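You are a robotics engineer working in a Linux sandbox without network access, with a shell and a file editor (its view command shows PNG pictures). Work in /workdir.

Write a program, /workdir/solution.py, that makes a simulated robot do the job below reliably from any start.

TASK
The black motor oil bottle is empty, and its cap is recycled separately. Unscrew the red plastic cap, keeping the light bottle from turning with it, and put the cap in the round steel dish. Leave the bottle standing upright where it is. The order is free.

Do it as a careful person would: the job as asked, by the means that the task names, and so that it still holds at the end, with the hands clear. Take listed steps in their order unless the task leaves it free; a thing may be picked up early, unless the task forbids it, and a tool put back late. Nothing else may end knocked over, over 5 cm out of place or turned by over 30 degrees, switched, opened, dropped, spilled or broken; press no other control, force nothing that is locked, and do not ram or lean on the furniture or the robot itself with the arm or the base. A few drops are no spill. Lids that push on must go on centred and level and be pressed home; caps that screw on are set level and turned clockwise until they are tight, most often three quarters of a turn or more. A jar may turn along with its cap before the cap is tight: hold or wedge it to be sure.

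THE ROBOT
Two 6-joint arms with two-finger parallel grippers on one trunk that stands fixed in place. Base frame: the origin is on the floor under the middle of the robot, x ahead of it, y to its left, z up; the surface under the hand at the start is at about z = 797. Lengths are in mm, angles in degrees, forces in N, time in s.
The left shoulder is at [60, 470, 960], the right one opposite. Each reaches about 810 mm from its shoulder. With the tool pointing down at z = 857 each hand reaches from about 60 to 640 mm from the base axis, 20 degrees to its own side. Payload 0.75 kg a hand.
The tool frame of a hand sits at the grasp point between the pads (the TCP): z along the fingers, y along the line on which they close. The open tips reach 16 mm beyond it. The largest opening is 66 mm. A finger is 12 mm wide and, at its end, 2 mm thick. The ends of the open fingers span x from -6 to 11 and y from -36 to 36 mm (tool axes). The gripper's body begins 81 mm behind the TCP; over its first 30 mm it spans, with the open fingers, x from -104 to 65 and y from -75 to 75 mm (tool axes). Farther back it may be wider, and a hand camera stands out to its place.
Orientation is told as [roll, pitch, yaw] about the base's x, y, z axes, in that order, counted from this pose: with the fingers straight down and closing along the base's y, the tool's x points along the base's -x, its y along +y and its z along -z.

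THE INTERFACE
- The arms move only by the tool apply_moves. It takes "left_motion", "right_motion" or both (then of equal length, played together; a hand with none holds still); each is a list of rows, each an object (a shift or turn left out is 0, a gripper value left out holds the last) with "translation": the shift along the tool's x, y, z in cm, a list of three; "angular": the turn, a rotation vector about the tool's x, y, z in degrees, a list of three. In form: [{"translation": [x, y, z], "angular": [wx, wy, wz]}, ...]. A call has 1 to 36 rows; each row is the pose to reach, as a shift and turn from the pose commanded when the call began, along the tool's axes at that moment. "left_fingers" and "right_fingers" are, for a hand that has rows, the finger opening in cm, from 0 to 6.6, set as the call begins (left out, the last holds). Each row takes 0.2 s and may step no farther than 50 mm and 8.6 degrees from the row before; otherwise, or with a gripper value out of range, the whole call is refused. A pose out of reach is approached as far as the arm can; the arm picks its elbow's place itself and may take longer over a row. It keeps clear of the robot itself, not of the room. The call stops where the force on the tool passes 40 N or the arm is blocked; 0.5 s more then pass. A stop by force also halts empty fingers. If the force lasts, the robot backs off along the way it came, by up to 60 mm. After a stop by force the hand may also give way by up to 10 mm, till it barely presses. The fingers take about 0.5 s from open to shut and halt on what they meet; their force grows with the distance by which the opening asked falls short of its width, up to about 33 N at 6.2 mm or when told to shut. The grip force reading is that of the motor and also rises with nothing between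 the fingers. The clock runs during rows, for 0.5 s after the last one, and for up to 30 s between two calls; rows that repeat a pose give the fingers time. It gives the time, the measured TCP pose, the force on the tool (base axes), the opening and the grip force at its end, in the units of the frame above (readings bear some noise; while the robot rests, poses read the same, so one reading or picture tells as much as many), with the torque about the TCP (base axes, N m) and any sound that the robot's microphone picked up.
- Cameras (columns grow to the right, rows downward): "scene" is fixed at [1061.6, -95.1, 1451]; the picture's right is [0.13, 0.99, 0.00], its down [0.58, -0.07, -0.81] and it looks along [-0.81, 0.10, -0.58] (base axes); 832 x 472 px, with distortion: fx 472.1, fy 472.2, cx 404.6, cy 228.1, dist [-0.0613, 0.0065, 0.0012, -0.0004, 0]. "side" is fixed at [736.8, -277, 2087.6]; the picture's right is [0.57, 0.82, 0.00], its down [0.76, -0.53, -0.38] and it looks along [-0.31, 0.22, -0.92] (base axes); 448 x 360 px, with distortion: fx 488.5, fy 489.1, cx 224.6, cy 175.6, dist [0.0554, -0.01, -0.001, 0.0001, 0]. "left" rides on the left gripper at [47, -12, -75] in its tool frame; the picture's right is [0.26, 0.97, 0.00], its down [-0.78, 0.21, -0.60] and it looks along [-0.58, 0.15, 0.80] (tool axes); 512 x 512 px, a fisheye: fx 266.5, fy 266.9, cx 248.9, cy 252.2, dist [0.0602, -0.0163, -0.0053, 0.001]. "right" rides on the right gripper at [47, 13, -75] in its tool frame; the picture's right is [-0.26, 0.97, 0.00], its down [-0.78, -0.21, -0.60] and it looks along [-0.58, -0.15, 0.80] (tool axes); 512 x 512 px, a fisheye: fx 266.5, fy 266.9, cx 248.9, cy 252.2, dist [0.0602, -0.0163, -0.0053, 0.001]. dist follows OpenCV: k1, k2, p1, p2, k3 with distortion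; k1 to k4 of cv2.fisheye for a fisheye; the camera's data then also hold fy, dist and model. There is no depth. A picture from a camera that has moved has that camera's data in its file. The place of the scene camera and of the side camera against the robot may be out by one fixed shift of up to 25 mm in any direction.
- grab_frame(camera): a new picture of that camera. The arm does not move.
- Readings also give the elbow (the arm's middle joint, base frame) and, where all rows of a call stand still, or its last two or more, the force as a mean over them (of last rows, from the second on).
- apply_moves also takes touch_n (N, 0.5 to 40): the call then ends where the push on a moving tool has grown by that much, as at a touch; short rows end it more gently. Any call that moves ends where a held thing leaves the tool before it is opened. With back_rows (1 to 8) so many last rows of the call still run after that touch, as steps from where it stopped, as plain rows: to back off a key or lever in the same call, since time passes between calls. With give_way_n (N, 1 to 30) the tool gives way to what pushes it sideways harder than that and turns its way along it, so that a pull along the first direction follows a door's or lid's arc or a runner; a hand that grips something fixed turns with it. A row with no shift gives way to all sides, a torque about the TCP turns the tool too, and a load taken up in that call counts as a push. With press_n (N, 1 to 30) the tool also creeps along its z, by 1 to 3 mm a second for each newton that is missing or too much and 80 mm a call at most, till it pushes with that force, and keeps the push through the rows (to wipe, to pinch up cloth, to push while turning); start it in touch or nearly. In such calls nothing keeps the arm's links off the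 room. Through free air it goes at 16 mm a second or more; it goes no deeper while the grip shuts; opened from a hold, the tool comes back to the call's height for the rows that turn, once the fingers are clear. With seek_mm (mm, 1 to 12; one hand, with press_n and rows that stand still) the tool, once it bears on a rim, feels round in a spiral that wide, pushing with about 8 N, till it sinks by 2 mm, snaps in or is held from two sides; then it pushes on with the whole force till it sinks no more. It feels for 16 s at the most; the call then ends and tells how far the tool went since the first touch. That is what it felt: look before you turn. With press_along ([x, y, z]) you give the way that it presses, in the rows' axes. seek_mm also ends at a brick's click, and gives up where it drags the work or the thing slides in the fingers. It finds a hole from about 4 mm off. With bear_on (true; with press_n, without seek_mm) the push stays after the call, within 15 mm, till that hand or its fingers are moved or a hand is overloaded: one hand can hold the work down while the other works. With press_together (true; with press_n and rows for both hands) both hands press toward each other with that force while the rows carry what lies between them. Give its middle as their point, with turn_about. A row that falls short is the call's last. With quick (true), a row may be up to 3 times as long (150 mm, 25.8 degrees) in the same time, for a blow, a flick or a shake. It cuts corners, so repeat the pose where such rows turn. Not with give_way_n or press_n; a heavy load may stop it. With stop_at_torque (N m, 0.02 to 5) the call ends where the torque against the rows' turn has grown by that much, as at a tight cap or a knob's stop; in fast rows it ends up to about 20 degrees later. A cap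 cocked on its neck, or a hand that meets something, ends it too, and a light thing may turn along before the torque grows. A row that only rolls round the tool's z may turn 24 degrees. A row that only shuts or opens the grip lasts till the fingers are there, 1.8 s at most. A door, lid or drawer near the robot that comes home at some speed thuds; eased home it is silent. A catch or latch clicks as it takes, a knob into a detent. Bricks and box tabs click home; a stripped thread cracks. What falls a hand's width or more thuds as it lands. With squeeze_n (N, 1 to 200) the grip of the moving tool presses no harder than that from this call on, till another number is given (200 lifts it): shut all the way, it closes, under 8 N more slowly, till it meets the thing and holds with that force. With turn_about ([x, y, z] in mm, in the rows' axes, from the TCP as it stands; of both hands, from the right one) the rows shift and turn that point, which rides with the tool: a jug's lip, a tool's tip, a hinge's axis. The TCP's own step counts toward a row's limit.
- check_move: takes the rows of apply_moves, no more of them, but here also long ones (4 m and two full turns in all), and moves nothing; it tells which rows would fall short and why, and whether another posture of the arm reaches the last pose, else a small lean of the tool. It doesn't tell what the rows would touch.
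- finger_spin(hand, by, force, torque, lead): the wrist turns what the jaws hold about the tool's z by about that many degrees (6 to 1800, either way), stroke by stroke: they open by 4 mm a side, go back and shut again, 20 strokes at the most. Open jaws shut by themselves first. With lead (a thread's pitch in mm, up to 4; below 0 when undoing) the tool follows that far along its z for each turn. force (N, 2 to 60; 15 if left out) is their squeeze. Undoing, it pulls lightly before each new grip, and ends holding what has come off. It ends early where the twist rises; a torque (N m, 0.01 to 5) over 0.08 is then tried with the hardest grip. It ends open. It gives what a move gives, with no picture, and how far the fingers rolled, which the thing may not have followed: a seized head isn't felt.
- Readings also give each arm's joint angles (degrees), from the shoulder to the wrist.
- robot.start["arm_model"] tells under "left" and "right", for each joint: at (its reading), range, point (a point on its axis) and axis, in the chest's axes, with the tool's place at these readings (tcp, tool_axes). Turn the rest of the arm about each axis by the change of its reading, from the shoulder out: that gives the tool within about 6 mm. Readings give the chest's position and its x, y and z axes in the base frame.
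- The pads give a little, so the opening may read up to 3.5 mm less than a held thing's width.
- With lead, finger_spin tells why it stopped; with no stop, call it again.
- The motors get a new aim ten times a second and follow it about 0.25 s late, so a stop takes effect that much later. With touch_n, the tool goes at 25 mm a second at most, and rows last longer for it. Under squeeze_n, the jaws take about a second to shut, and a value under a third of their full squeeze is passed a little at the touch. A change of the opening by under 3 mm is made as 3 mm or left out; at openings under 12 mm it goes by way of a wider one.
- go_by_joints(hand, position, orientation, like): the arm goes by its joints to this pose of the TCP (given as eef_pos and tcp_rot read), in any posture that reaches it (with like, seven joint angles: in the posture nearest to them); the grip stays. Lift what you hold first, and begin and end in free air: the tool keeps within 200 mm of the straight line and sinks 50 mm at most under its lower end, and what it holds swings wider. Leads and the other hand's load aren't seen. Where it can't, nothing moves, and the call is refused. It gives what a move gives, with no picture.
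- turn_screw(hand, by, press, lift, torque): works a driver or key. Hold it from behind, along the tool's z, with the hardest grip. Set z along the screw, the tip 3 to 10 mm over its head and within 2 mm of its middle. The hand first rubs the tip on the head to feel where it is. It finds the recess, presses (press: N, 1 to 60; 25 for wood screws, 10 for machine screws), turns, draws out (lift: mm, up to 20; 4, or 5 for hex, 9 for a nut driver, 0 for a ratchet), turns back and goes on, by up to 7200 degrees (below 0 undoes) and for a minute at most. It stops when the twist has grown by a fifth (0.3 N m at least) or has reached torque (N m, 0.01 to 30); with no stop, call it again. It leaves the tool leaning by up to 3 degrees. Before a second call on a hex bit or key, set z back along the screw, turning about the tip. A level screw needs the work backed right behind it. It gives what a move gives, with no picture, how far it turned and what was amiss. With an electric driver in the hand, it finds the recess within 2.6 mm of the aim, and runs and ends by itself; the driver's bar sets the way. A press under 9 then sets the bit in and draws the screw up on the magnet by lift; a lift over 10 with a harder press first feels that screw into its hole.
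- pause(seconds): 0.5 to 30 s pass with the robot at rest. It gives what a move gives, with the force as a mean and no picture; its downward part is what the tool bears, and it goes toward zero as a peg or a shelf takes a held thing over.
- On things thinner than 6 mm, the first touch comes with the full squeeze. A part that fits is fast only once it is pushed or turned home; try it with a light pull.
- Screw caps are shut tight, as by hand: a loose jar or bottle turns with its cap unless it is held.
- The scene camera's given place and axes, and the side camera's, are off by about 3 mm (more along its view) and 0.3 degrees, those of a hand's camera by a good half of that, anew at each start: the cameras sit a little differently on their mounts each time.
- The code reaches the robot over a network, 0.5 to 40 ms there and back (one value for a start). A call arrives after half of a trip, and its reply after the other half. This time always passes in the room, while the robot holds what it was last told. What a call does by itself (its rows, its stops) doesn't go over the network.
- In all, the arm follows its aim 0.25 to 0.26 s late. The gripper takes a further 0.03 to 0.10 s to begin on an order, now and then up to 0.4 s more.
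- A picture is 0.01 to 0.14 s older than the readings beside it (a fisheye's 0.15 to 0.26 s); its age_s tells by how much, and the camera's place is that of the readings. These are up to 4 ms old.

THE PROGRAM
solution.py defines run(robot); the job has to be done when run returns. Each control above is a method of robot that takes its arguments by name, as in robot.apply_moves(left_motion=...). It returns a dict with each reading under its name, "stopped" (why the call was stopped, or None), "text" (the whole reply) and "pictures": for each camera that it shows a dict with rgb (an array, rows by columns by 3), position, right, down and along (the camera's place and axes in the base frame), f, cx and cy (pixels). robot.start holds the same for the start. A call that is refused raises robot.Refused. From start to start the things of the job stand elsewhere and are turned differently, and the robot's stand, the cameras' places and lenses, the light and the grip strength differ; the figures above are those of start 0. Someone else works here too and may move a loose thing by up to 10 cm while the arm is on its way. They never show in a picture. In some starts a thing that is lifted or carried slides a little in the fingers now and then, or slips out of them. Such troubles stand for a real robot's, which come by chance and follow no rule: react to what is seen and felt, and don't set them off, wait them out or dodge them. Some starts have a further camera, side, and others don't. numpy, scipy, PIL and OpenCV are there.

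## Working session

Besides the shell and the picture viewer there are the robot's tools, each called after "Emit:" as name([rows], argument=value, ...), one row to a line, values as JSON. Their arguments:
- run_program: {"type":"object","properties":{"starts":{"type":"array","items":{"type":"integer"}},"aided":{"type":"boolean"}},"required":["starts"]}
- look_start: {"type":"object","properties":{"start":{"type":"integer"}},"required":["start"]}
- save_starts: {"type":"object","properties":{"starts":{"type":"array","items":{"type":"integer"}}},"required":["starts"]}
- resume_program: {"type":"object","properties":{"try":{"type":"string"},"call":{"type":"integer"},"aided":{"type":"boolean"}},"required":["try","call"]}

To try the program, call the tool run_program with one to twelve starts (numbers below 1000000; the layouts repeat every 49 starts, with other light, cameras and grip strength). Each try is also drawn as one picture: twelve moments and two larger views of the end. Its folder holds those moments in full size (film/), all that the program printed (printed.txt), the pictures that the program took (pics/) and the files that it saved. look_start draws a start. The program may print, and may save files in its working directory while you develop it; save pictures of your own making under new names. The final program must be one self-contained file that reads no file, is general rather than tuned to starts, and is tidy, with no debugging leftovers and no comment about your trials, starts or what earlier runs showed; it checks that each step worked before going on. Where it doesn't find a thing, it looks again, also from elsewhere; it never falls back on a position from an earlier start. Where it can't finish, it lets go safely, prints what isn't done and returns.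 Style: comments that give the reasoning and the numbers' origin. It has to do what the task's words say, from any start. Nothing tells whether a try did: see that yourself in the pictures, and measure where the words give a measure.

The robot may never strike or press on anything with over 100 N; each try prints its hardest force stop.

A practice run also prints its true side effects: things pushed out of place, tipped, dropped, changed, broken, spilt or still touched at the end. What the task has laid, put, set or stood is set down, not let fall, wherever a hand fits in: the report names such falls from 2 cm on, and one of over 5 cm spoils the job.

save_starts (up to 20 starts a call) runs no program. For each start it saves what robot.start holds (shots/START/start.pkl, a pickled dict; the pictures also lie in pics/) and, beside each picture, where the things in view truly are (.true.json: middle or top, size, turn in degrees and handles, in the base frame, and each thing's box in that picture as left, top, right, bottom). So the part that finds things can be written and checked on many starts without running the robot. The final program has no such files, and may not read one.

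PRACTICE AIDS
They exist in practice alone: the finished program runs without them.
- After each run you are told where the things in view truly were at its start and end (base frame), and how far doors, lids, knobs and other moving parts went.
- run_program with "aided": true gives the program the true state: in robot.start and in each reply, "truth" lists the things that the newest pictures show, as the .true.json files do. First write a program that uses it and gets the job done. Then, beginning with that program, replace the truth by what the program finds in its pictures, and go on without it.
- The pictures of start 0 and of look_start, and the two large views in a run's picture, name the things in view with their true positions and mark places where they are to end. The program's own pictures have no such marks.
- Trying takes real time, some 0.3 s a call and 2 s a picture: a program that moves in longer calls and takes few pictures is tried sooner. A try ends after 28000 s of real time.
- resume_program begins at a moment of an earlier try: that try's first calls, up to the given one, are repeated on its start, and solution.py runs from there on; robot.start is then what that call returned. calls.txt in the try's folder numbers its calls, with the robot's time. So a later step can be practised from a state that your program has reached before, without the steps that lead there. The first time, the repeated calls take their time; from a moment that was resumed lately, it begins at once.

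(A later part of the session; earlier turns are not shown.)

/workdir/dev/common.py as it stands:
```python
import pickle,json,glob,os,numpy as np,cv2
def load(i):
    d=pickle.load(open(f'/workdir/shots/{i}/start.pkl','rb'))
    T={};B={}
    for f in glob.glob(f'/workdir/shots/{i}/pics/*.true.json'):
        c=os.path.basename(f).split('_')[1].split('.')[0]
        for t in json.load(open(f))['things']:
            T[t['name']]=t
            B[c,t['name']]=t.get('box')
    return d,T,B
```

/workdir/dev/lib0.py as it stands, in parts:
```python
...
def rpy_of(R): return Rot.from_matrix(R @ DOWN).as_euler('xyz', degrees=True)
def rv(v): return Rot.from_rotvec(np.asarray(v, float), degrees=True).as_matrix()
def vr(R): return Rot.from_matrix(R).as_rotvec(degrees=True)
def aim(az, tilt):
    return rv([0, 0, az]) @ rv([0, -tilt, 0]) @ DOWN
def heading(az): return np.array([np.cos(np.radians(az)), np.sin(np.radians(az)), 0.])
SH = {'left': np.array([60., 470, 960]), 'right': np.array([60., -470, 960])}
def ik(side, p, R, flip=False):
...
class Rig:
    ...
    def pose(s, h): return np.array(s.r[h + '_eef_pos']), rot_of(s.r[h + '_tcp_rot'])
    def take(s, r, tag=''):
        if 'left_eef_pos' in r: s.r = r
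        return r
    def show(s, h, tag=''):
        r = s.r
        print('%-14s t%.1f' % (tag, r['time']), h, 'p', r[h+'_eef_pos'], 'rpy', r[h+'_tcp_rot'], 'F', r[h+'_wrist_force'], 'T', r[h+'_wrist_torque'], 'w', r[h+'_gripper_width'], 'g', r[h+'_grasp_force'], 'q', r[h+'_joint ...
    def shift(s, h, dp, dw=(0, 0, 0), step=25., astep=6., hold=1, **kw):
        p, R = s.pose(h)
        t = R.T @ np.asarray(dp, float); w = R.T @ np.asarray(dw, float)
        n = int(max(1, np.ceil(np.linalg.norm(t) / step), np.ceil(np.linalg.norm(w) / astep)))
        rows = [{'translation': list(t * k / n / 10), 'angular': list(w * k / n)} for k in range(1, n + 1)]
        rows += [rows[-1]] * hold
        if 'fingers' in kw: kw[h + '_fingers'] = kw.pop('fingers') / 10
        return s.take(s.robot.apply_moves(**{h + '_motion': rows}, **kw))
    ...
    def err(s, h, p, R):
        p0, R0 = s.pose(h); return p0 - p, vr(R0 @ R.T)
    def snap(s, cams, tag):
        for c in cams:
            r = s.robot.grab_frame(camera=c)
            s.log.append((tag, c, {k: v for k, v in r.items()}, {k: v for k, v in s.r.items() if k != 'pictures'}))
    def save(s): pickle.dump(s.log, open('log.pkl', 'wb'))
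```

View /workdir/dev/v.png

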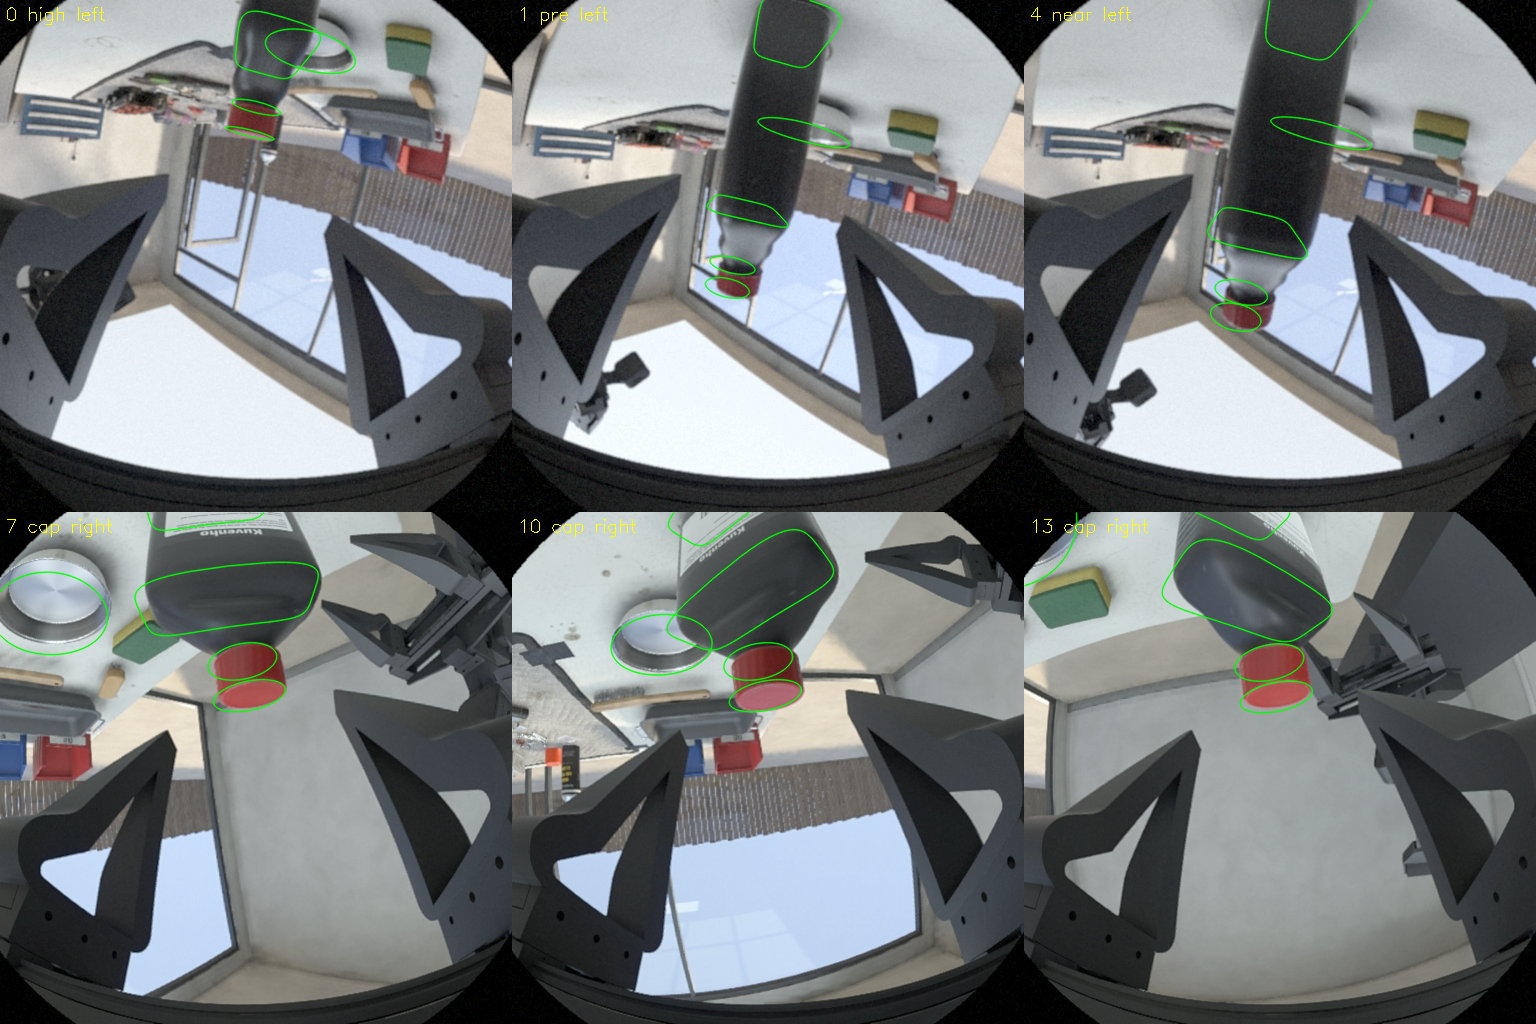

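```bash
cd /workdir; sed -n 22p runs/003_start0/printed.txt | cut -c400-; cat >> dev/lib0.py <<'E'
def fk(side, q):
    s = -1 if side == 'left' else 1
    A = rv([0, 0, s*q[0]]); U = A @ rv([0, q[1] + 11.31, 0]); F = A @ rv([0, q[1] + q[3], 0])
    R = F @ Rot.from_euler('ZYZ', [s*q[4], q[5], s*q[6]], degrees=True).as_matrix()
    return SH[side] + 305.9 * U[:, 2] + 300 * F[:, 2] + 199.7 * R[:, 2], R
class Rig2(Rig):
    def __init__(s, robot):
        super().__init__(robot); s.cmd = {h: s.pose(h) for h in SH}
    def joints(s, h, p, R, like=None):
        kw = {} if like is None else {'like': [float(x) for x in like]}
        r = s.take(s.robot.go_by_joints(hand=h, position=list(p), orientation=list(rpy_of(R)), **kw)); s.cmd[h] = (p, R); return r
    def path(s, h, poses, **kw):
        p0, R0 = s.cmd[h]
        rows = [{'translation': list(R0.T @ (p - p0) / 10), 'angular': list(vr(R0.T @ R))} for p, R in poses]
        if 'fingers' in kw: kw[h + '_fingers'] = kw.pop('fingers') / 10
        r = s.take(s.robot.apply_moves(**{h + '_motion': rows}, **kw)); s.cmd[h] = poses[-1]; return r
    def line(s, h, p, R, step=25., astep=6., hold=1, **kw):
        p0, R0 = s.cmd[h]; w = vr(R @ R0.T)
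        n = int(max(1, np.ceil(np.linalg.norm(p - p0) / step), np.ceil(np.linalg.norm(w) / astep)))
        return s.path(h, [(p0 + (p - p0) * k / n, rv(w * k / n) @ R0) for k in range(1, n + 1)] + [(p, R)] * hold, **kw)
E
cat > dev/e2.py <<'E'
def run(robot):
    g = Rig2(robot); out = []
    np.set_printoptions(precision=2)
    for h, p, R, fl in (('left', np.array([260, 250, 960.]), aim(-44, 70), True), ('right', np.array([380, -30, 1100.]), aim(70, 45), False)):
        q = ik(h, p, R, fl)
        r = g.joints(h, p, R, q); g.show(h, 'arrive'); print(q)
        for j in (0, 1, 3, 4, 5, 6):
            row = []
            for d in [.5, 1, 1.5, 2, 3, 2.5, 2, 1.5, 1, .5, 0, -.5, -1, -1.5, -2, -3, -2, -1, -.5, 0]:
                q1 = q.copy(); q1[j] += d
                g.path(h, [fk(h, q1)] * 2)
                m = ik(h, *g.pose(h), fl) - q
                row.append(m[j]); out.append((h, j, d, m, g.r[h + '_wrist_force']))
            print(h, j, np.array(row))
        for k in range(3):
            g.take(robot.pause(seconds=2)); print(ik(h, *g.pose(h), fl) - q)
    pickle.dump(out, open('fr.pkl', 'wb'))
E
cat dev/lib0.py dev/e2.py > solution.py
```

```text
(no output)
```

Emit:
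run_program(starts=[0,8], aided=true)

```text
start 0: the program ran to its end; ended at 241 s after 248 calls; force stops 0; side effects: none; picture: runs/004_start0/film.png
truly, at the start (base frame, mm): motor oil bottle middle [384.0, 64.0, 908.0], turned 136.0 degrees; lid middle [384.0, 64.0, 1012.0], turned 136.0 degrees; steel parts dish middle [578.0, -24.0, 818.0], turned -167.0 degrees
truly, at the end (base frame, mm): motor oil bottle middle [384.0, 64.0, 908.0], turned 136.0 degrees; lid middle [384.0, 64.0, 1012.0], turned 136.0 degrees; steel parts dish middle [578.0, -24.0, 818.0], turned -167.0 degrees; sponge middle [610.0, 130.0, 813.0]
arrive         t3.4 left p [259.2, 249.2, 954.5] rpy [-0.4, -68.6, -43.7] F [7.0, -10.1, -3.9] T [0.25, 0.27, -0.12] w 66.0 g 0.0 q [54.3, -27.1, 0.0, 166.2, 20.1, -28.8, -13.9] None
[ 54.05 -28.05   0.   166.54  19.38 -29.61 -13.54]
left 0 [ 0.7   1.22  2.09  2.06  3.36  2.05  2.14  2.04  1.81  0.8   0.24 -0.27 -0.71 -1.31 -1.77 -2.95 -2.49 -1.35 -0.33 -0.77]
left 1 [ 0.27  0.59  0.97  1.89  3.39  3.27  3.13  2.29  1.84  1.25  0.81 -0.07 -0.49 -1.18 -1.34 -2.83 -2.41 -1.41 -0.76 -0.01]
left 3 [ 0.63  0.99  1.53  2.05  2.98  2.95  2.74  2.31  1.89  1.38  0.89  0.27 -0.18 -0.67 -1.1  -2.61 -2.27 -1.36 -0.59  0.06]
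left 4 [-0.09  0.21  1.29  1.91  3.13  3.36  1.67  1.97  1.22  1.48  0.51 -0.96 -0.18 -1.09 -1.4  -2.82 -2.5  -1.73 -1.89 -1.02]
left 5 [ 0.89  0.97  1.24  1.19  2.74  2.53  1.79  1.89  1.4   0.61 -0.02 -0.1  -0.98 -1.13 -1.22 -2.49 -1.97 -1.2  -0.23 -0.14]
left 6 [ 0.52  1.14  1.95  1.63  3.2   1.51  2.26  2.31  0.94  1.62  1.22 -1.03 -1.08 -2.09 -1.66 -4.6  -1.69 -1.63 -0.74  0.37]
[-0.16  0.25  0.    0.33 -0.61  0.61  0.28]
[-0.22  0.29  0.    0.37 -0.82  0.45  0.46]
[-0.22  0.22  0.    0.35 -0.77  0.54  0.4 ]
arrive         t123.4 right p [381.9, -26.1, 1075.8] rpy [1.5, -42.2, 69.0] F [13.7, 16.5, 4.1] T [-0.33, 0.18, 0.08] w 66.0 g 0.1 q [48.7, 12.4, 0.0, 80.7, 20.1, 48.7, -29.1] None
[ 48.52   9.81   0.    80.98  20.35  48.11 -29.46]
right 0 [ 0.3   0.91  1.54  1.87  2.99  2.73  2.21  1.67  1.18  0.55  0.07 -0.37 -0.74 -1.35 -1.98 -2.83 -1.92 -0.95 -0.55 -0.15]
right 1 [ 1.83  1.85  1.88  2.1   3.36  3.41  3.37  3.43  3.32  3.22  2.6   2.05  1.53  1.    0.41 -0.56 -0.56 -0.58 -0.37  0.38]
right 3 [ 0.51  0.86  1.37  2.31  3.44  3.22  2.75  2.29  1.48  1.13  0.58  0.13 -0.27 -0.68 -1.41 -2.17 -1.69 -0.64 -0.4   0.19]
right 4 [ 0.24  0.6   1.07  1.83  2.51  2.51  1.8   1.27  1.36  0.72  0.2  -0.47 -0.74 -1.46 -1.79 -3.11 -2.55 -0.8  -0.78  0.01]
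right 5 [ 0.82  0.81  1.53  2.56  2.65  2.76  2.75  1.58  0.98  0.89  0.51 -0.08 -0.51 -1.02 -1.92 -2.61 -2.77 -1.7  -0.85 -0.45]
right 6 [ 0.39  0.64  0.85  1.57  2.67  2.71  2.2   1.68  0.98  0.11 -0.05 -0.5  -1.09 -1.45 -2.08 -3.31 -2.61 -1.42 -0.61 -0.46]
[-0.07  0.9   0.    0.38 -0.14 -0.05 -0.57]
[-0.04  0.91  0.    0.35 -0.14 -0.03 -0.26]
[-0.03  0.89  0.    0.37 -0.04  0.01 -0.1 ]

start 8: the program ran to its end; ended at 242 s after 248 calls; force stops 0; side effects: none; picture: runs/004_start8/film.png
truly, at the start (base frame, mm): motor oil bottle middle [496.0, 124.0, 908.0], turned -47.0 degrees; lid middle [496.0, 124.0, 1012.0], turned -47.0 degrees; steel parts dish middle [683.0, -101.0, 818.0], turned 172.0 degrees
truly, at the end (base frame, mm): motor oil bottle middle [496.0, 124.0, 908.0], turned -47.0 degrees; lid middle [496.0, 124.0, 1012.0], turned -47.0 degrees; steel parts dish middle [683.0, -101.0, 818.0], turned 172.0 degrees; sponge middle [660.0, 180.0, 813.0]
arrive         t3.4 left p [260.0, 249.4, 954.3] rpy [-0.3, -68.5, -43.7] F [6.8, -11.7, -4.6] T [0.2, 0.34, -0.05] w 66.0 g 0.1 q [54.1, -27.1, 0.0, 166.2, 19.8, -28.8, -13.7] None
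[ 54.05 -28.05   0.   166.54  19.38 -29.61 -13.54]
left 0 [ 0.45  1.41  1.23  1.62  2.73  2.2   2.03  1.71  0.96  0.26  0.05 -0.43 -1.09 -2.02 -1.83 -2.86 -1.92 -1.42 -0.77 -0.25]
left 1 [ 0.17  0.93  1.34  1.46  2.04  1.98  2.06  1.92  1.15  0.66  0.46 -0.09 -0.31 -0.71 -1.37 -2.12 -2.1  -2.   -1.05 -0.5 ]
left 3 [ 0.67  1.02  1.58  2.17  3.16  3.22  2.89  2.37  1.71  1.37  0.76  0.28 -0.15 -0.71 -1.14 -2.08 -2.04 -0.96 -0.52 -0.08]
left 4 [ 0.48 -0.12  0.81  0.61  2.93  1.47  3.58  1.66  0.32  0.61 -0.2   0.78  0.72 -0.34 -0.21 -2.95 -2.67 -0.47 -0.15  0.31]
left 5 [ 0.65  1.33  1.14  1.44  2.18  2.54  2.53  1.38  1.34  0.39  0.79  0.19 -0.48 -1.48 -1.84 -2.83 -2.5  -1.94 -1.13  0.16]
left 6 [-0.27  1.43  0.56  2.21  3.43  3.04  1.91  1.41  1.12 -0.48  0.12 -0.69 -0.71 -0.95 -2.38 -2.52 -1.35 -0.16 -0.   -0.1 ]
[ 0.1   0.43  0.    0.32  0.48  0.32 -0.3 ]
[ 0.05  0.41  0.    0.3   0.42  0.37 -0.27]
[ 0.23  0.47  0.    0.33  0.83  0.12 -0.51]
arrive         t123.9 right p [381.4, -25.4, 1077.7] rpy [1.5, -42.2, 69.0] F [12.9, 15.8, 5.9] T [-0.31, 0.2, 0.13] w 66.0 g 0.1 q [48.8, 12.4, 0.0, 80.4, 19.8, 49.1, -28.7] None
[ 48.52   9.81   0.    80.98  20.35  48.11 -29.46]
right 0 [ 0.31  1.04  1.52  1.93  2.98  2.6   2.13  1.61  1.02  0.64  0.   -0.52 -0.94 -1.57 -2.01 -2.9  -2.42 -1.3  -0.68 -0.16]
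right 1 [ 1.67  1.65  1.9   2.4   3.02  3.11  3.13  3.08  3.12  2.68  2.35  1.78  1.28  0.45 -0.02 -1.16 -1.14 -0.55 -0.09  0.31]
right 3 [ 0.49  0.69  1.54  1.82  2.8   2.9   2.69  1.98  1.81  1.4   0.63  0.11 -0.55 -0.78 -1.21 -2.49 -2.36 -1.26 -1.01 -0.26]
right 4 [ 0.27  0.68  1.44  1.84  2.84  2.8   2.43  1.97  1.29  0.21  0.07 -0.15 -0.73 -1.08 -1.71 -3.08 -1.88 -1.36 -0.44 -0.19]
right 5 [ 0.08  0.62  1.28  1.94  2.77  2.59  1.91  1.87  0.96  0.82  0.04 -0.22 -1.14 -1.09 -1.98 -2.59 -1.86 -1.01 -0.61 -0.38]
right 6 [ 0.31  0.86  1.25  1.76  2.46  2.46  2.46  2.03  1.16  0.39  0.4  -0.08 -0.52 -1.19 -1.9  -2.44 -1.83 -1.29 -0.77 -0.33]
[ 0.03  0.92  0.    0.13  0.05  0.16 -0.49]
[ 0.03  0.98  0.    0.02 -0.04  0.29 -0.42]
[ 0.05  0.96  0.    0.08 -0.11  0.21 -0.3 ]
```

```bash
cd /workdir; cat > dev/e3.py <<'E'
def run(robot):
    g = Rig2(robot); out = []
    rng = np.random.default_rng(int(abs(robot.start['left_eef_pos'][0]) * 10))
    for h in ('left', 'right'):
        s = 1 if h == 'left' else -1
        for blk in range(14):
            while True:
                az = rng.uniform(-10, 25) * -s; D = rng.uniform(330, 740)
                p = SH[h] + D * heading(az) + [0, 0, rng.uniform(70, 160)]
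                R = aim(az + rng.uniform(-60, 60), rng.uniform(15, 80))
                q = ik(h, p, R)
                if q is not None and 25 < q[3] < 155 and q[1] < 60 and 20 < q[5] < 110 and abs(q[4]) < 120 and abs(q[6]) < 140: break
            try: g.joints(h, p, R, q)
            except robot.Refused as e: print(e); continue
            q0 = q.copy()
            for k in range(6):
                q1 = q0 + rng.choice([-1, 1], 7) * rng.uniform(1.5, 3, 7); q1[2] = 0
                n = 4
                g.path(h, [fk(h, q + (q1 - q) * i / n) for i in range(1, n + 1)] + [fk(h, q1)])
                out.append((h, q, q1, np.array(g.r[h + '_joint angles']), g.pose(h), g.r[h + '_wrist_force'], g.r['stopped']))
                q = q1
    pickle.dump(out, open('fr.pkl', 'wb'))
E
cat dev/lib0.py dev/e3.py > solution.py
```

```text
(no output)
```

Emit:
run_program(starts=[2,7,14], aided=true)

```text
start 2: the program ran to its end; ended at 313 s after 196 calls; force stops 1, the hardest at 40 N; side effects: none; picture: runs/005_start2/film.png
truly, at the start (base frame, mm): motor oil bottle middle [413.0, 87.0, 908.0], turned -175.0 degrees; lid middle [413.0, 87.0, 1012.0], turned -175.0 degrees; steel parts dish middle [598.0, -66.0, 818.0], turned 11.0 degrees
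truly, at the end (base frame, mm): motor oil bottle middle [413.0, 87.0, 908.0], turned -175.0 degrees; lid middle [413.0, 87.0, 1012.0], turned -175.0 degrees; steel parts dish middle [598.0, -66.0, 818.0], turned 11.0 degrees; flashlight button middle [691.0, -457.0, 834.0], slid to -0.0 (shut 0.0, open 2.0); trim clip tool middle [686.0, -502.0, 813.0], turned -90.0 degrees; flashlight middle [706.0, -448.0, 817.0], turned -57.0 degrees; lockout tail cap middle [773.0, -405.0, 813.0], turned to 0.0 degrees (shut 0.0, open 90.0); 13 mm hex socket middle [757.0, -517.0, 813.0], turned 110.0 degrees; star-drive screw middle [753.0, -562.0, 806.0], turned -152.0 degrees; star-drive screw middle [742.0, -579.0, 806.0], turned -163.0 degrees; rusty hex screw middle [749.0, -589.0, 806.0], turned -172.0 degrees; rusty hex screw middle [756.0, -598.0, 806.0], turned -171.0 degrees; hose pliers middle [722.0, -648.0, 805.0], turned -90.0 degrees; rusty hex screw middle [754.0, -610.0, 806.0], turned -176.0 degrees; pliers handle middle [711.0, -666.0, 805.0], turned to -0.0 degrees (shut 0.0, open 22.0); rusty hex screw middle [756.0, -621.0, 806.0], turned -179.0 degrees
truly, parts that move: flashlight button slides from 0 (shut) to 2 (open) mm: -0 at the start, -0 to -0 on the way, -0 at the end; lockout tail cap turns from 0 (shut) to 90 (open) degrees: 0 at the start, 0 to 0 on the way, 0 at the end; pliers handle turns from 0 (shut) to 22 (open) degrees: -0 at the start, -0 to -0 on the way, -0 at the end

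start 7: the program ran to its end; ended at 324 s after 196 calls; force stops 0; side effects: none; picture: runs/005_start7/film.png
truly, at the start (base frame, mm): motor oil bottle middle [441.0, 56.0, 908.0], turned 105.0 degrees; lid middle [441.0, 56.0, 1012.0], turned 105.0 degrees; steel parts dish middle [599.0, -105.0, 818.0], turned 59.0 degrees
truly, at the end (base frame, mm): motor oil bottle middle [441.0, 56.0, 908.0], turned 105.0 degrees; lid middle [441.0, 56.0, 1012.0], turned 105.0 degrees; steel parts dish middle [599.0, -105.0, 818.0], turned 59.0 degrees; flashlight button middle [741.0, -507.0, 834.0], slid to -0.0 (shut 0.0, open 2.0); flashlight middle [756.0, -498.0, 817.0], turned -57.0 degrees; trim clip tool middle [736.0, -552.0, 813.0], turned -90.0 degrees; lockout tail cap middle [823.0, -455.0, 813.0], turned to 0.0 degrees (shut 0.0, open 90.0); 13 mm hex socket middle [807.0, -567.0, 813.0], turned 110.0 degrees; wire brush middle [825.0, -140.0, 817.0], turned -86.0 degrees
truly, parts that move: lockout tail cap turns from 0 (shut) to 90 (open) degrees: 0 at the start, 0 to 0 on the way, 0 at the end; pliers handle turns from 0 (shut) to 22 (open) degrees: -0 at the start, -0 to -0 on the way, -0 at the end; flashlight button slides from 0 (shut) to 2 (open) mm: -0 at the start, -0 to -0 on the way, -0 at the end

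start 14: the program ran to its end; ended at 319 s after 196 calls; force stops 2, the hardest at 40 N; side effects: none; picture: runs/005_start14/film.png
truly, at the start (base frame, mm): motor oil bottle middle [452.0, -9.0, 908.0], turned 0.0 degrees; lid middle [452.0, -9.0, 1012.0], turned 0.0 degrees; steel parts dish middle [639.0, -125.0, 818.0], turned 86.0 degrees
truly, at the end (base frame, mm): motor oil bottle middle [452.0, -9.0, 908.0], turned 0.0 degrees; lid middle [452.0, -9.0, 1012.0], turned 0.0 degrees; steel parts dish middle [639.0, -125.0, 818.0], turned 86.0 degrees; trim clip tool middle [736.0, -502.0, 813.0], turned -90.0 degrees; flashlight middle [756.0, -448.0, 817.0], turned -57.0 degrees; lockout tail cap middle [823.0, -405.0, 813.0], turned to 0.0 degrees (shut 0.0, open 90.0); sponge middle [660.0, 130.0, 813.0]; 13 mm hex socket middle [807.0, -517.0, 813.0], turned 110.0 degrees; star-drive screw middle [803.0, -562.0, 806.0], turned -152.0 degrees; star-drive screw middle [792.0, -579.0, 806.0], turned -163.0 degrees
truly, parts that move: lockout tail cap turns from 0 (shut) to 90 (open) degrees: 0 at the start, 0 to 0 on the way, 0 at the end; pliers handle turns from 0 (shut) to 22 (open) degrees: -0 at the start, -0 to -0 on the way, -0 at the end; near left captive bolt slides from 0 (shut) to 10 (open) mm: -0 at the start, -0 to -0 on the way, -0 at the end; telescopic handle slides from 0 (shut) to 70 (open) mm: -0 at the start, -0 to -0 on the way, -0 at the end
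```

```bash
cd /workdir; cat > dev/fitfr.py <<'E'
import sys; sys.path.insert(0,'dev')
from common import *; from lib0 import *
np.set_printoptions(precision=2)
ALL=[]
for f in sorted(glob.glob('runs/005_*/fr.pkl')):
    D=pickle.load(open(f,'rb'))
    bad=set()
    for i,d in enumerate(D):
        if d[6]: print(f,i,d[0],d[1],d[2],d[3],d[5],d[6][:100]); bad|={i//6}
    D=[d for i,d in enumerate(D) if i//6 not in bad and np.abs(d[2]-d[3]).max()<5]
    ALL.append(D)
def fit(D,verbose=True):
    q0=np.array([d[1] for d in D]);q1=np.array([d[2] for d in D]);qm=np.array([d[3] for d in D]); qi=np.array([ik(d[0],*d[4]) for d in D])
    if verbose: print('ik-reading std',(qi-qm).std(0),'mean',(qi-qm).mean(0))
    s=np.sign(q1-q0); o=q1-qi
    up=np.sin(np.radians(q1[:,1]+11.31)); fo=np.sin(np.radians(q1[:,1]+q1[:,3]))
    tz=np.array([fk(d[0],d[2])[1][:,2]@heading((-1 if d[0]=='left' else 1)*d[2][0]) for d in D])
    for j,X in ((0,[s[:,0],1+0*up]),(1,[s[:,1],s[:,1]*up,s[:,1]*fo,up,fo,tz,1+0*up]),(3,[s[:,3],fo,tz,1+0*up]),(4,[s[:,4],1+0*up]),(5,[s[:,5],tz,1+0*up]),(6,[s[:,6],1+0*up])):
        X=np.array(X).T; c=np.linalg.lstsq(X,o[:,j],rcond=None)[0]; print(j,c,'raw %.2f res %.2f'%(o[:,j].std(),(o[:,j]-X@c).std()))
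for D in ALL:
    for h in ('left','right'):
        print(h); fit([d for d in D if d[0]==h],False)
print('all');fit(sum(ALL,[]))
E
python3 dev/fitfr.py
```

```text
runs/005_start14/fr.pkl 29 left [ 14.43  47.21   0.    24.8    6.01  93.51 -26.82] [  9.87  46.38   0.    28.34   9.74  93.48 -30.51] [ 10.1  49.    0.   29.1   9.1  93.1 -30.3] [-28.2, 4.7, -10.1] stopped in row 5 (left hand): the force on the tool passed its limit at 40 N (the readings are from 
runs/005_start14/fr.pkl 42 left [ 29.85  43.2    0.    26.7  -16.45 100.2   56.12] [ 28.21  40.44   0.    29.18 -14.17  98.6   58.12] [ 28.4  43.7   0.   28.1 -14.4  99.6  57.4] [-26.5, 15.4, -12.5] stopped in row 5 (left hand): the force on the tool passed its limit at 40 N (the readings are from 
runs/005_start2/fr.pkl 142 right [ 30.19  41.41   0.    28.35 -28.09  59.4   33.63] [ 29.53  41.23   0.    33.36 -28.67  59.56  28.55] [ 29.7  44.1   0.   34.  -28.5  59.6  29. ] [-19.9, -12.3, -9.2] stopped in row 5 (right hand): the force on the tool passed its limit at 40 N (the readings are from
left
0 [0.13 0.  ] raw 0.15 res 0.08
1 [ 1.85  0.8  -1.35 -0.55 -2.67 -0.47  1.9 ] raw 1.01 res 0.56
3 [ 0.41 -0.72  0.02  0.27] raw 0.47 res 0.22
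4 [0.05 0.04] raw 0.30 res 0.30
5 [ 0.19 -0.05 -0.03] raw 0.27 res 0.18
6 [ 0.1  -0.03] raw 0.30 res 0.29
right
0 [0.13 0.02] raw 0.16 res 0.10
1 [ 1.64  0.41 -1.04 -0.92 -4.15 -0.48  3.49] raw 1.02 res 0.56
3 [ 0.29  0.9   0.1  -1.37] raw 0.39 res 0.25
4 [0.14 0.05] raw 0.36 res 0.34
5 [ 0.19  0.01 -0.04] raw 0.30 res 0.24
6 [ 0.1  -0.02] raw 0.28 res 0.26
left
0 [ 0.09 -0.02] raw 0.16 res 0.14
1 [ 1.16  1.2  -0.92 -0.9  -0.98 -0.88  0.38] raw 1.08 res 0.64
3 [ 0.28 -0.62  0.08  0.22] raw 0.40 res 0.28
4 [0.15 0.06] raw 0.41 res 0.38
5 [ 0.17 -0.16  0.04] raw 0.28 res 0.22
6 [0.17 0.02] raw 0.39 res 0.35
right
0 [0.13 0.01] raw 0.19 res 0.13
1 [ 1.39  0.27 -0.77 -1.49 -2.89 -0.23  2.18] raw 1.13 res 0.67
3 [ 0.37 -0.81  0.04  0.35] raw 0.52 res 0.36
4 [0.09 0.01] raw 0.37 res 0.36
5 [ 0.11 -0.23  0.09] raw 0.25 res 0.22
6 [0.1  0.03] raw 0.33 res 0.31
left
0 [ 0.13 -0.01] raw 0.21 res 0.16
1 [-5.42  0.12  6.05 -1.21  0.29 -0.66 -0.81] raw 0.99 res 0.68
3 [ 0.25 -0.26  0.   -0.05] raw 0.46 res 0.39
4 [ 0.06 -0.02] raw 0.35 res 0.34
5 [ 0.18 -0.   -0.07] raw 0.31 res 0.26
6 [0.09 0.02] raw 0.30 res 0.29
right
0 [ 0.09 -0.  ] raw 0.15 res 0.12
1 [ 0.38  0.23  0.22 -0.78 -1.78 -0.34  1.04] raw 0.90 res 0.57
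3 [ 0.27 -0.62 -0.03  0.26] raw 0.38 res 0.27
4 [0.11 0.  ] raw 0.36 res 0.35
5 [ 0.16 -0.19  0.09] raw 0.28 res 0.22
6 [ 0.11 -0.02] raw 0.27 res 0.25
all
ik-reading std [0.04 0.05 0.   0.08 0.1  0.07 0.1 ] mean [-0.   -0.09  0.    0.12  0.   -0.04  0.05]
0 [0.12 0.  ] raw 0.17 res 0.13
1 [ 0.33  0.41  0.25 -1.04 -2.33 -0.49  1.68] raw 1.03 res 0.65
3 [ 0.31 -0.4   0.01  0.01] raw 0.44 res 0.31
4 [0.1  0.03] raw 0.36 res 0.35
5 [ 0.17 -0.09  0.01] raw 0.29 res 0.23
6 [0.11 0.  ] raw 0.32 res 0.29
```

```bash
cd /workdir; cat > dev/fitfr2.py <<'E'
import sys; sys.path.insert(0,'dev')
from common import *; from lib0 import *
np.set_printoptions(precision=2)
D=pickle.load(open('runs/005_start7/fr.pkl','rb'))
for i,d in enumerate(D[84:126]):
    if i%6==0: print('q',d[2])
    qi=ik(d[0],*d[4]); k=[0,1,3,4,5,6]
    print('  step',(d[2]-d[1])[k],'cmd-meas',(d[2]-qi)[k],d[5])
E
python3 dev/fitfr2.py; python3 -c "import matplotlib; print(matplotlib.__version__)"
```

```text
q [  5.7   28.55   0.    65.53 -23.65  39.36  34.94]
  step [-2.33  2.45  2.07  2.45 -2.21  1.93] cmd-meas [-0.07 -0.49 -0.18  0.01 -0.19  0.01] [-6.9, -0.8, 1.9]
  step [ 0.2  -0.66 -4.05 -5.37  3.75  0.83] cmd-meas [ 0.05 -1.12 -0.91 -0.16  0.12  0.16] [-10.0, -2.3, -6.0]
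  step [-0.16 -3.54  3.49  5.41  0.83 -0.25] cmd-meas [-0.08 -2.59 -0.17 -0.18  0.13  0.1 ] [22.8, 4.7, 2.7]
  step [ 0.75  0.06  0.91 -0.19 -5.07 -4.92] cmd-meas [ 0.02 -2.49  0.05  0.1  -0.68 -0.7 ] [20.6, 1.9, 3.3]
  step [-0.53  4.57 -4.6   0.14  4.97  4.07] cmd-meas [-0.08 -0.66 -0.4  -0.06  0.01  0.11] [-21.8, -2.1, -6.2]
  step [ 4.   -4.72  4.6  -5.18 -0.28  1.19] cmd-meas [ 0.05 -2.71  0.21 -0.33 -0.18  0.34] [22.5, 3.3, 2.6]
q [ 13.41   4.51   0.    98.89 -38.78  61.86  77.48]
  step [-2.58  1.73 -1.9   2.16  2.55  2.68] cmd-meas [-0.18 -0.3  -0.74 -0.2   0.16  0.23] [-11.4, -4.0, -4.3]
  step [ 0.4  -4.56  3.91 -0.3  -5.41 -0.66] cmd-meas [ 0.11 -1.9   0.07 -0.2  -0.33 -0.08] [15.6, 4.0, 1.6]
  step [ 0.19  4.51 -4.54 -4.03  0.27 -3.68] cmd-meas [-0.07  0.04 -1.16 -0.04  0.07 -0.55] [-12.1, -4.4, -2.7]
  step [ 4.98 -3.63 -0.09  4.43  0.65  3.21] cmd-meas [ 0.03 -1.82 -0.66 -0.11 -0.24  0.02] [4.5, 0.2, -5.2]
  step [-5.4  -0.56 -0.18 -4.58  3.75  1.16] cmd-meas [-0.24 -2.02 -0.49 -0.34  0.2   0.17] [2.5, 0.2, -6.8]
  step [-0.09  0.1   4.75  4.06  1.16 -0.62] cmd-meas [-0.29 -1.8   0.41 -0.07  0.01 -0.19] [13.6, 2.6, 0.0]
q [ 47.13  -9.22   0.   115.66 -72.48  67.02 101.87]
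  step [ 1.91 -2.86 -2.47  1.98  1.74 -2.72] cmd-meas [ 0.11 -1.65 -0.53 -0.41  0.2   0.05] [2.5, -1.0, -6.7]
  step [-3.68  0.6   0.47  0.41  1.12  0.15] cmd-meas [-0.14 -1.08 -0.14 -0.3   0.33  0.19] [7.6, 6.9, 1.5]
  step [ 4.33  0.66 -0.89  0.57 -0.14  0.16] cmd-meas [ 0.04 -0.34 -0.48 -0.49  0.05  0.19] [-3.7, -5.7, -2.3]
  step [ 0.14 -0.21  4.97 -4.83 -4.28  5.34] cmd-meas [ 0.12 -0.54  0.05 -0.65 -0.33  0.11] [3.7, 4.0, 4.4]
  step [-0.12  3.81 -4.16 -0.51 -0.33 -4.48] cmd-meas [-0.04  0.15 -0.75 -0.64 -0.1  -0.13] [-9.7, -7.0, -1.7]
  step [-4.99 -3.89 -0.92 -0.01 -0.15 -0.97] cmd-meas [-0.19 -1.67 -0.49 -0.61 -0.21  0.24] [0.3, 2.5, -7.2]
q [25.02 20.76  0.   56.6   2.86 93.34  3.11]
  step [2.82 1.7  2.5  2.96 2.91 2.78] cmd-meas [ 0.02 -0.56  0.47  0.43 -0.09  0.  ] [-0.4, -1.0, 2.5]
  step [-0.89  0.8   0.5  -4.64 -1.15 -0.19] cmd-meas [ 0.02 -0.41 -0.08 -0.42 -0.24 -0.09] [-2.7, -0.4, 3.6]
  step [ 0.76  0.43 -5.05  3.66  0.51 -0.43] cmd-meas [-0.04 -0.53 -0.49  0.28  0.15 -0.34] [-19.1, -8.6, -11.5]
  step [-0.66 -4.86 -0.8   0.69 -3.99 -5.04] cmd-meas [ 0.01 -2.64 -0.46  0.11 -0.39 -0.08] [1.5, 1.0, -4.6]
  step [-0.53  4.52  0.49 -5.63  4.37 -0.09] cmd-meas [-0.12 -0.39 -0.06 -0.43  0.34 -0.1 ] [-3.2, -0.3, 1.0]
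  step [ 0.4  -0.73  4.83  1.22 -0.88  0.44] cmd-meas [ 0.12 -1.3  -0.4   0.14  0.07 -0.03] [14.1, 6.4, 7.6]
q [  6.35 -14.71   0.   123.2   26.35  43.78 -45.81]
  step [ 2.58  2.82  1.5  -2.39 -1.98  2.32] cmd-meas [ 0.1  -0.18  0.21  0.1  -0.41 -0.1 ] [1.7, -1.5, 6.9]
  step [-4.73 -0.93  0.18  0.69 -0.61 -4.06] cmd-meas [ 0.01 -1.13  0.12 -0.08 -0.4   0.34] [7.2, 0.8, 4.0]
  step [ 4.05 -0.39 -4.46  3.36  0.97 -1.26] cmd-meas [ 0.14 -1.45 -0.76  0.12  0.24  0.09] [-2.1, -0.9, -6.2]
  step [ 0.5   0.76  4.97 -4.01 -1.03  5.93] cmd-meas [ 0.3  -0.73  0.2  -0.34 -0.43  0.57] [5.2, -0.9, 4.7]
  step [-4.38  0.19 -4.38  5.23 -0.32 -5.07] cmd-meas [ 0.02 -0.52 -0.78  0.21 -0.33  0.06] [-5.8, 0.3, -1.9]
  step [ 4.56 -4.67  4.55 -4.9   0.44 -0.59] cmd-meas [-0.11 -1.43  0.19  0.26 -0.   -0.37] [12.4, 1.1, 0.0]
q [ 8.52 14.58  0.   89.32 -8.1  29.6  11.72]
  step [ 2.    2.32  2.97  2.94 -1.8  -2.43] cmd-meas [ 0.17 -0.17 -0.51  0.14  0.2  -0.26] [2.4, 0.5, 6.3]
  step [ 0.67 -0.8  -1.16 -0.85  4.61  0.6 ] cmd-meas [-0.08 -1.05 -0.97  0.35  0.38 -0.26] [-8.6, -3.8, -5.7]
  step [-5.15  1.34  0.39 -0.42 -0.62 -0.32] cmd-meas [-0.05 -0.22 -0.57  0.1   0.06  0.03] [-7.7, -0.1, 1.3]
  step [ 4.34 -5.37  0.36  0.59  0.31  0.1 ] cmd-meas [ 0.21 -2.46 -0.13 -0.42 -0.42  0.16] [8.5, 1.4, -1.5]
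  step [-3.44  4.62  0.17 -4.78 -5.4  -0.67] cmd-meas [-0.06 -0.27 -0.03 -0.13 -0.36 -0.04] [1.4, 0.5, 6.8]
  step [-0.29 -4.8  -4.73  0.58  0.15  4.47] cmd-meas [ 0.02 -2.2  -0.57 -0.07 -0.51  0.19] [2.4, 0.4, -6.5]
q [   3.38   -2.11    0.    123.61  110.37   45.59 -129.92]
  step [ 1.85 -1.94 -2.9   2.54 -2.07 -1.69] cmd-meas [ 0.36 -1.72 -0.57  0.56 -0.25 -0.48] [1.7, -2.1, -8.0]
  step [-3.77 -0.31  5.63 -0.97  4.01  3.39] cmd-meas [-0.26 -1.73  0.19  0.35  0.27  0.08] [12.5, 2.0, -2.5]
  step [ 4.91  4.24 -4.54  0.6  -0.02 -4.29] cmd-meas [ 0.18 -0.05 -0.81  0.33  0.22 -0.23] [-11.8, -1.9, 0.8]
  step [-0.27 -0.31 -0.15  0.69 -4.8   5.49] cmd-meas [ 0.02 -0.37 -0.74  0.28 -0.51  0.41] [-11.1, -0.8, 0.3]
  step [-0.26 -4.05  4.04 -4.52  0.28 -0.27] cmd-meas [-0.04 -1.97  0.28 -0.06  0.01 -0.09] [13.2, 2.5, -4.1]
  step [-4.4   4.88 -4.33 -0.92 -0.35 -5.07] cmd-meas [-0.4  -0.17 -0.87 -0.12  0.26  0.14] [-9.6, -0.7, -0.5]Traceback (most recent call last):
  File "<string>", line 1, in <module>
    import matplotlib; print(matplotlib.__version__)
    ^^^^^^^^^^^^^^^^^
ModuleNotFoundError: No module named 'matplotlib'
```

```bash
cd /workdir; cat > dev/fitfr3.py <<'E'
import sys; sys.path.insert(0,'dev')
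from common import *; from lib0 import *
np.set_printoptions(precision=2)
ALL=[]
for f in sorted(glob.glob('runs/005_*/fr.pkl')):
    D=pickle.load(open(f,'rb'))
    bad={i//6 for i,d in enumerate(D) if d[6]}
    ALL.append([d for i,d in enumerate(D) if i//6 not in bad and np.abs(d[2]-d[3]).max()<5])
def fit(D,js):
    q0=np.array([d[1] for d in D]);q1=np.array([d[2] for d in D]); qi=np.array([ik(d[0],*d[4]) for d in D])
    s=np.sign(q1-q0); o=q1-qi
    up=np.sin(np.radians(q1[:,1]+11.31)); fo=np.sin(np.radians(q1[:,1]+q1[:,3]))
    tz=np.array([fk(d[0],d[2])[1][:,2]@heading((-1 if d[0]=='left' else 1)*d[2][0]) for d in D])
    L=(305.9*up+300*fo*.7+200*tz*.3)/400; one=1+0*up
    for j,X in ((0,[s[:,0],one]),(1,[s[:,1],s[:,1]*L,L,one]),(3,[s[:,3],fo,one]),(4,[s[:,4],one]),(5,[s[:,5],one]),(6,[s[:,6],one])):
        if j not in js: continue
        m=abs(q1-q0)[:,j]>2.5
        X=np.array(X).T[m]; c=np.linalg.lstsq(X,o[m,j],rcond=None)[0]; print(j,c,'raw %.2f res %.2f'%(o[m,j].std(),(o[m,j]-X@c).std()),m.sum())
for D in ALL:
    for h in ('left','right'):
        print(h,end=' '); fit([d for d in D if d[0]==h],[1])
print('all');fit(sum(ALL,[]),range(7))
E
python3 dev/fitfr3.py
```

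```text
left 1 [ 0.48  0.79 -1.56  0.1 ] raw 1.16 res 0.09 36
right 1 [ 0.47  0.72 -1.24 -0.08] raw 1.10 res 0.16 41
left 1 [ 0.31  0.97 -1.45 -0.02] raw 1.22 res 0.17 45
right 1 [ 0.29  0.96 -1.32 -0.09] raw 1.21 res 0.20 37
left 1 [ 0.47  0.72 -1.72  0.16] raw 1.19 res 0.13 30
right 1 [ 0.47  0.64 -1.48  0.04] raw 1.05 res 0.17 39
all
0 [ 0.13 -0.01] raw 0.19 res 0.14 233
1 [ 0.42  0.8  -1.47  0.03] raw 1.16 res 0.18 228
3 [ 0.41 -0.33 -0.07] raw 0.51 res 0.30 230
4 [0.17 0.01] raw 0.39 res 0.35 215
5 [ 0.24 -0.05] raw 0.33 res 0.23 221
6 [0.15 0.02] raw 0.35 res 0.32 215
```

```bash
cd /workdir; cat >> dev/lib0.py <<'E'
def ikn(side, p, R, near):
    c = [ik(side, p, R, f) for f in (False, True)]
    if c[0] is None: return None
    return min(c, key=lambda q: np.abs(q - near)[4:].sum())
def lead(side, q, d):
    up = np.sin(np.radians(q[1] + 11.31)); fo = np.sin(np.radians(q[1] + q[3]))
    tz = fk(side, q)[1][:, 2] @ heading((-1 if side == 'left' else 1) * q[0])
    L = (305.9 * up + 210 * fo + 60 * tz) / 400
    return np.array([0, -1.47 * L, 0, -0.4 * fo, 0, -0.05, 0]) + d * np.array([.12, .38 + .75 * abs(L), 0, .36, .15, .2, .13])
class Rig3(Rig2):
    def __init__(s, robot):
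        super().__init__(robot); s.d = {h: np.zeros(7) for h in SH}; s.trim = {h: np.zeros(7) for h in SH}; s.want = dict(s.cmd)
    def q(s, h): return ikn(h, *s.pose(h), np.array(s.r[h + '_joint angles']))
    def jump(s, h, p, R, q):
        s.d[h] = np.sign(q - s.q(h)); s.joints(h, *fk(h, q + lead(h, q, s.d[h])), q); s.want[h] = (p, R)
    def follow(s, h, poses, hold=1, **kw):
        q = s.q(h); out = []
        for p, R in poses:
            q1 = ikn(h, p, R, q)
            s.d[h] = np.clip(s.d[h] + (q1 - q) / 0.2, -1, 1); q = q1
            out.append(fk(h, q + lead(h, q, s.d[h]) + s.trim[h]))
        s.want[h] = poses[-1]
        return s.path(h, out + [out[-1]] * hold, **kw)
    def to(s, h, p, R, step=12., astep=4., **kw):
        p0, R0 = s.pose(h); w = vr(R @ R0.T)
        n = int(max(1, np.ceil(np.linalg.norm(p - p0) / step), np.ceil(np.linalg.norm(w) / astep)))
        return s.follow(h, [(p0 + (p - p0) * k / n, rv(w * k / n) @ R0) for k in range(1, n + 1)], **kw)
    def fing(s, h, mm, n=4, **kw): return s.path(h, [s.cmd[h]] * n, fingers=mm, **kw)
    def rep(s, h, tag):
        e = s.err(h, *s.want[h]); r = s.r
        print('%-8s t%.0f %s e' % (tag, r['time'], h[0]), e[0], e[1], 'F', r[h+'_wrist_force'], 'Tz', r[h+'_wrist_torque'][2], 'w', r[h+'_gripper_width'], 'g', r[h+'_grasp_force'], r['stopped'] or '')
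    def truth(s):
        T = {t['name']: t for t in s.robot.grab_frame(camera='side')['truth']}
        print('     ', *[(n[:3], T[n]['centre'], T[n]['yaw'], T[n]['tilt']) for n in ('motor oil bottle', 'lid') if n in T])
E
cat > dev/e4.py <<'E'
def run(robot):
    g = Rig3(robot)
    T = {t['name']: t for t in robot.start['truth']}
    c = np.array(T['lid']['centre']); yaw = T['motor oil bottle']['yaw']
    v = c - SH['left']; a0 = np.degrees(np.arctan2(v[1], v[0]))
    az = a0 + (yaw - a0 + 90) % 180 - 90
    R = aim(az, 75); grip = np.array([c[0], c[1], 905.]) - 28 * heading(az)
    p = grip - 90 * R[:, 2]
    g.shift('left', [0, 150, 0])
    g.jump('left', p + [0, 0, 60], R, ik('left', p + [0, 0, 60], R, True)); g.rep('left', 'high')
    g.to('left', p, R); g.rep('left', 'pre'); g.to('left', p, R); g.rep('left', 'pre'); g.snap(['left'], 'pre')
    g.to('left', grip - 55 * R[:, 2], R); g.rep('left', 'near'); g.snap(['left'], 'near')
    g.to('left', grip, R, step=6); g.rep('left', 'in'); g.snap(['left'], 'in'); g.truth()
    g.fing('left', 0, 8, squeeze_n=30); g.rep('left', 'shut'); g.snap(['left'], 'shut'); g.truth()
    v = c - SH['right']; a1 = np.degrees(np.arctan2(v[1], v[0]))
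    tilt = 45; half = 35
    R1 = aim(a1 - half, tilt); p1 = c - 70 * R1[:, 2]
    g.jump('right', p1 + [0, 0, 30], R1, ik('right', p1 + [0, 0, 30], R1))
    g.to('right', p1, R1); g.rep('right', 'pre'); g.snap(['right'], 'pre')
    g.to('right', c, R1, step=8); g.rep('right', 'in'); g.snap(['right', 'left'], 'in')
    for k in range(12):
        g.to('right', c, R1); g.rep('right', 'set')
        g.fing('right', 0, 6, squeeze_n=30); g.rep('right', 'shut')
        g.follow('right', [(c, aim(a1 + a, tilt)) for a in np.linspace(-half, half, 15)[1:]]); g.rep('right', 'turned'); g.rep('left', ''); g.truth()
        g.snap(['right', 'left'], 'turned')
        g.fing('right', 66, 3)
        g.follow('right', [(c, aim(a1 - a, tilt)) for a in np.linspace(-half, half, 15)[1:]]); g.rep('right', 'back'); g.truth()
    g.save()
E
cat dev/lib0.py dev/e4.py > solution.py
```

```text
(no output)
```

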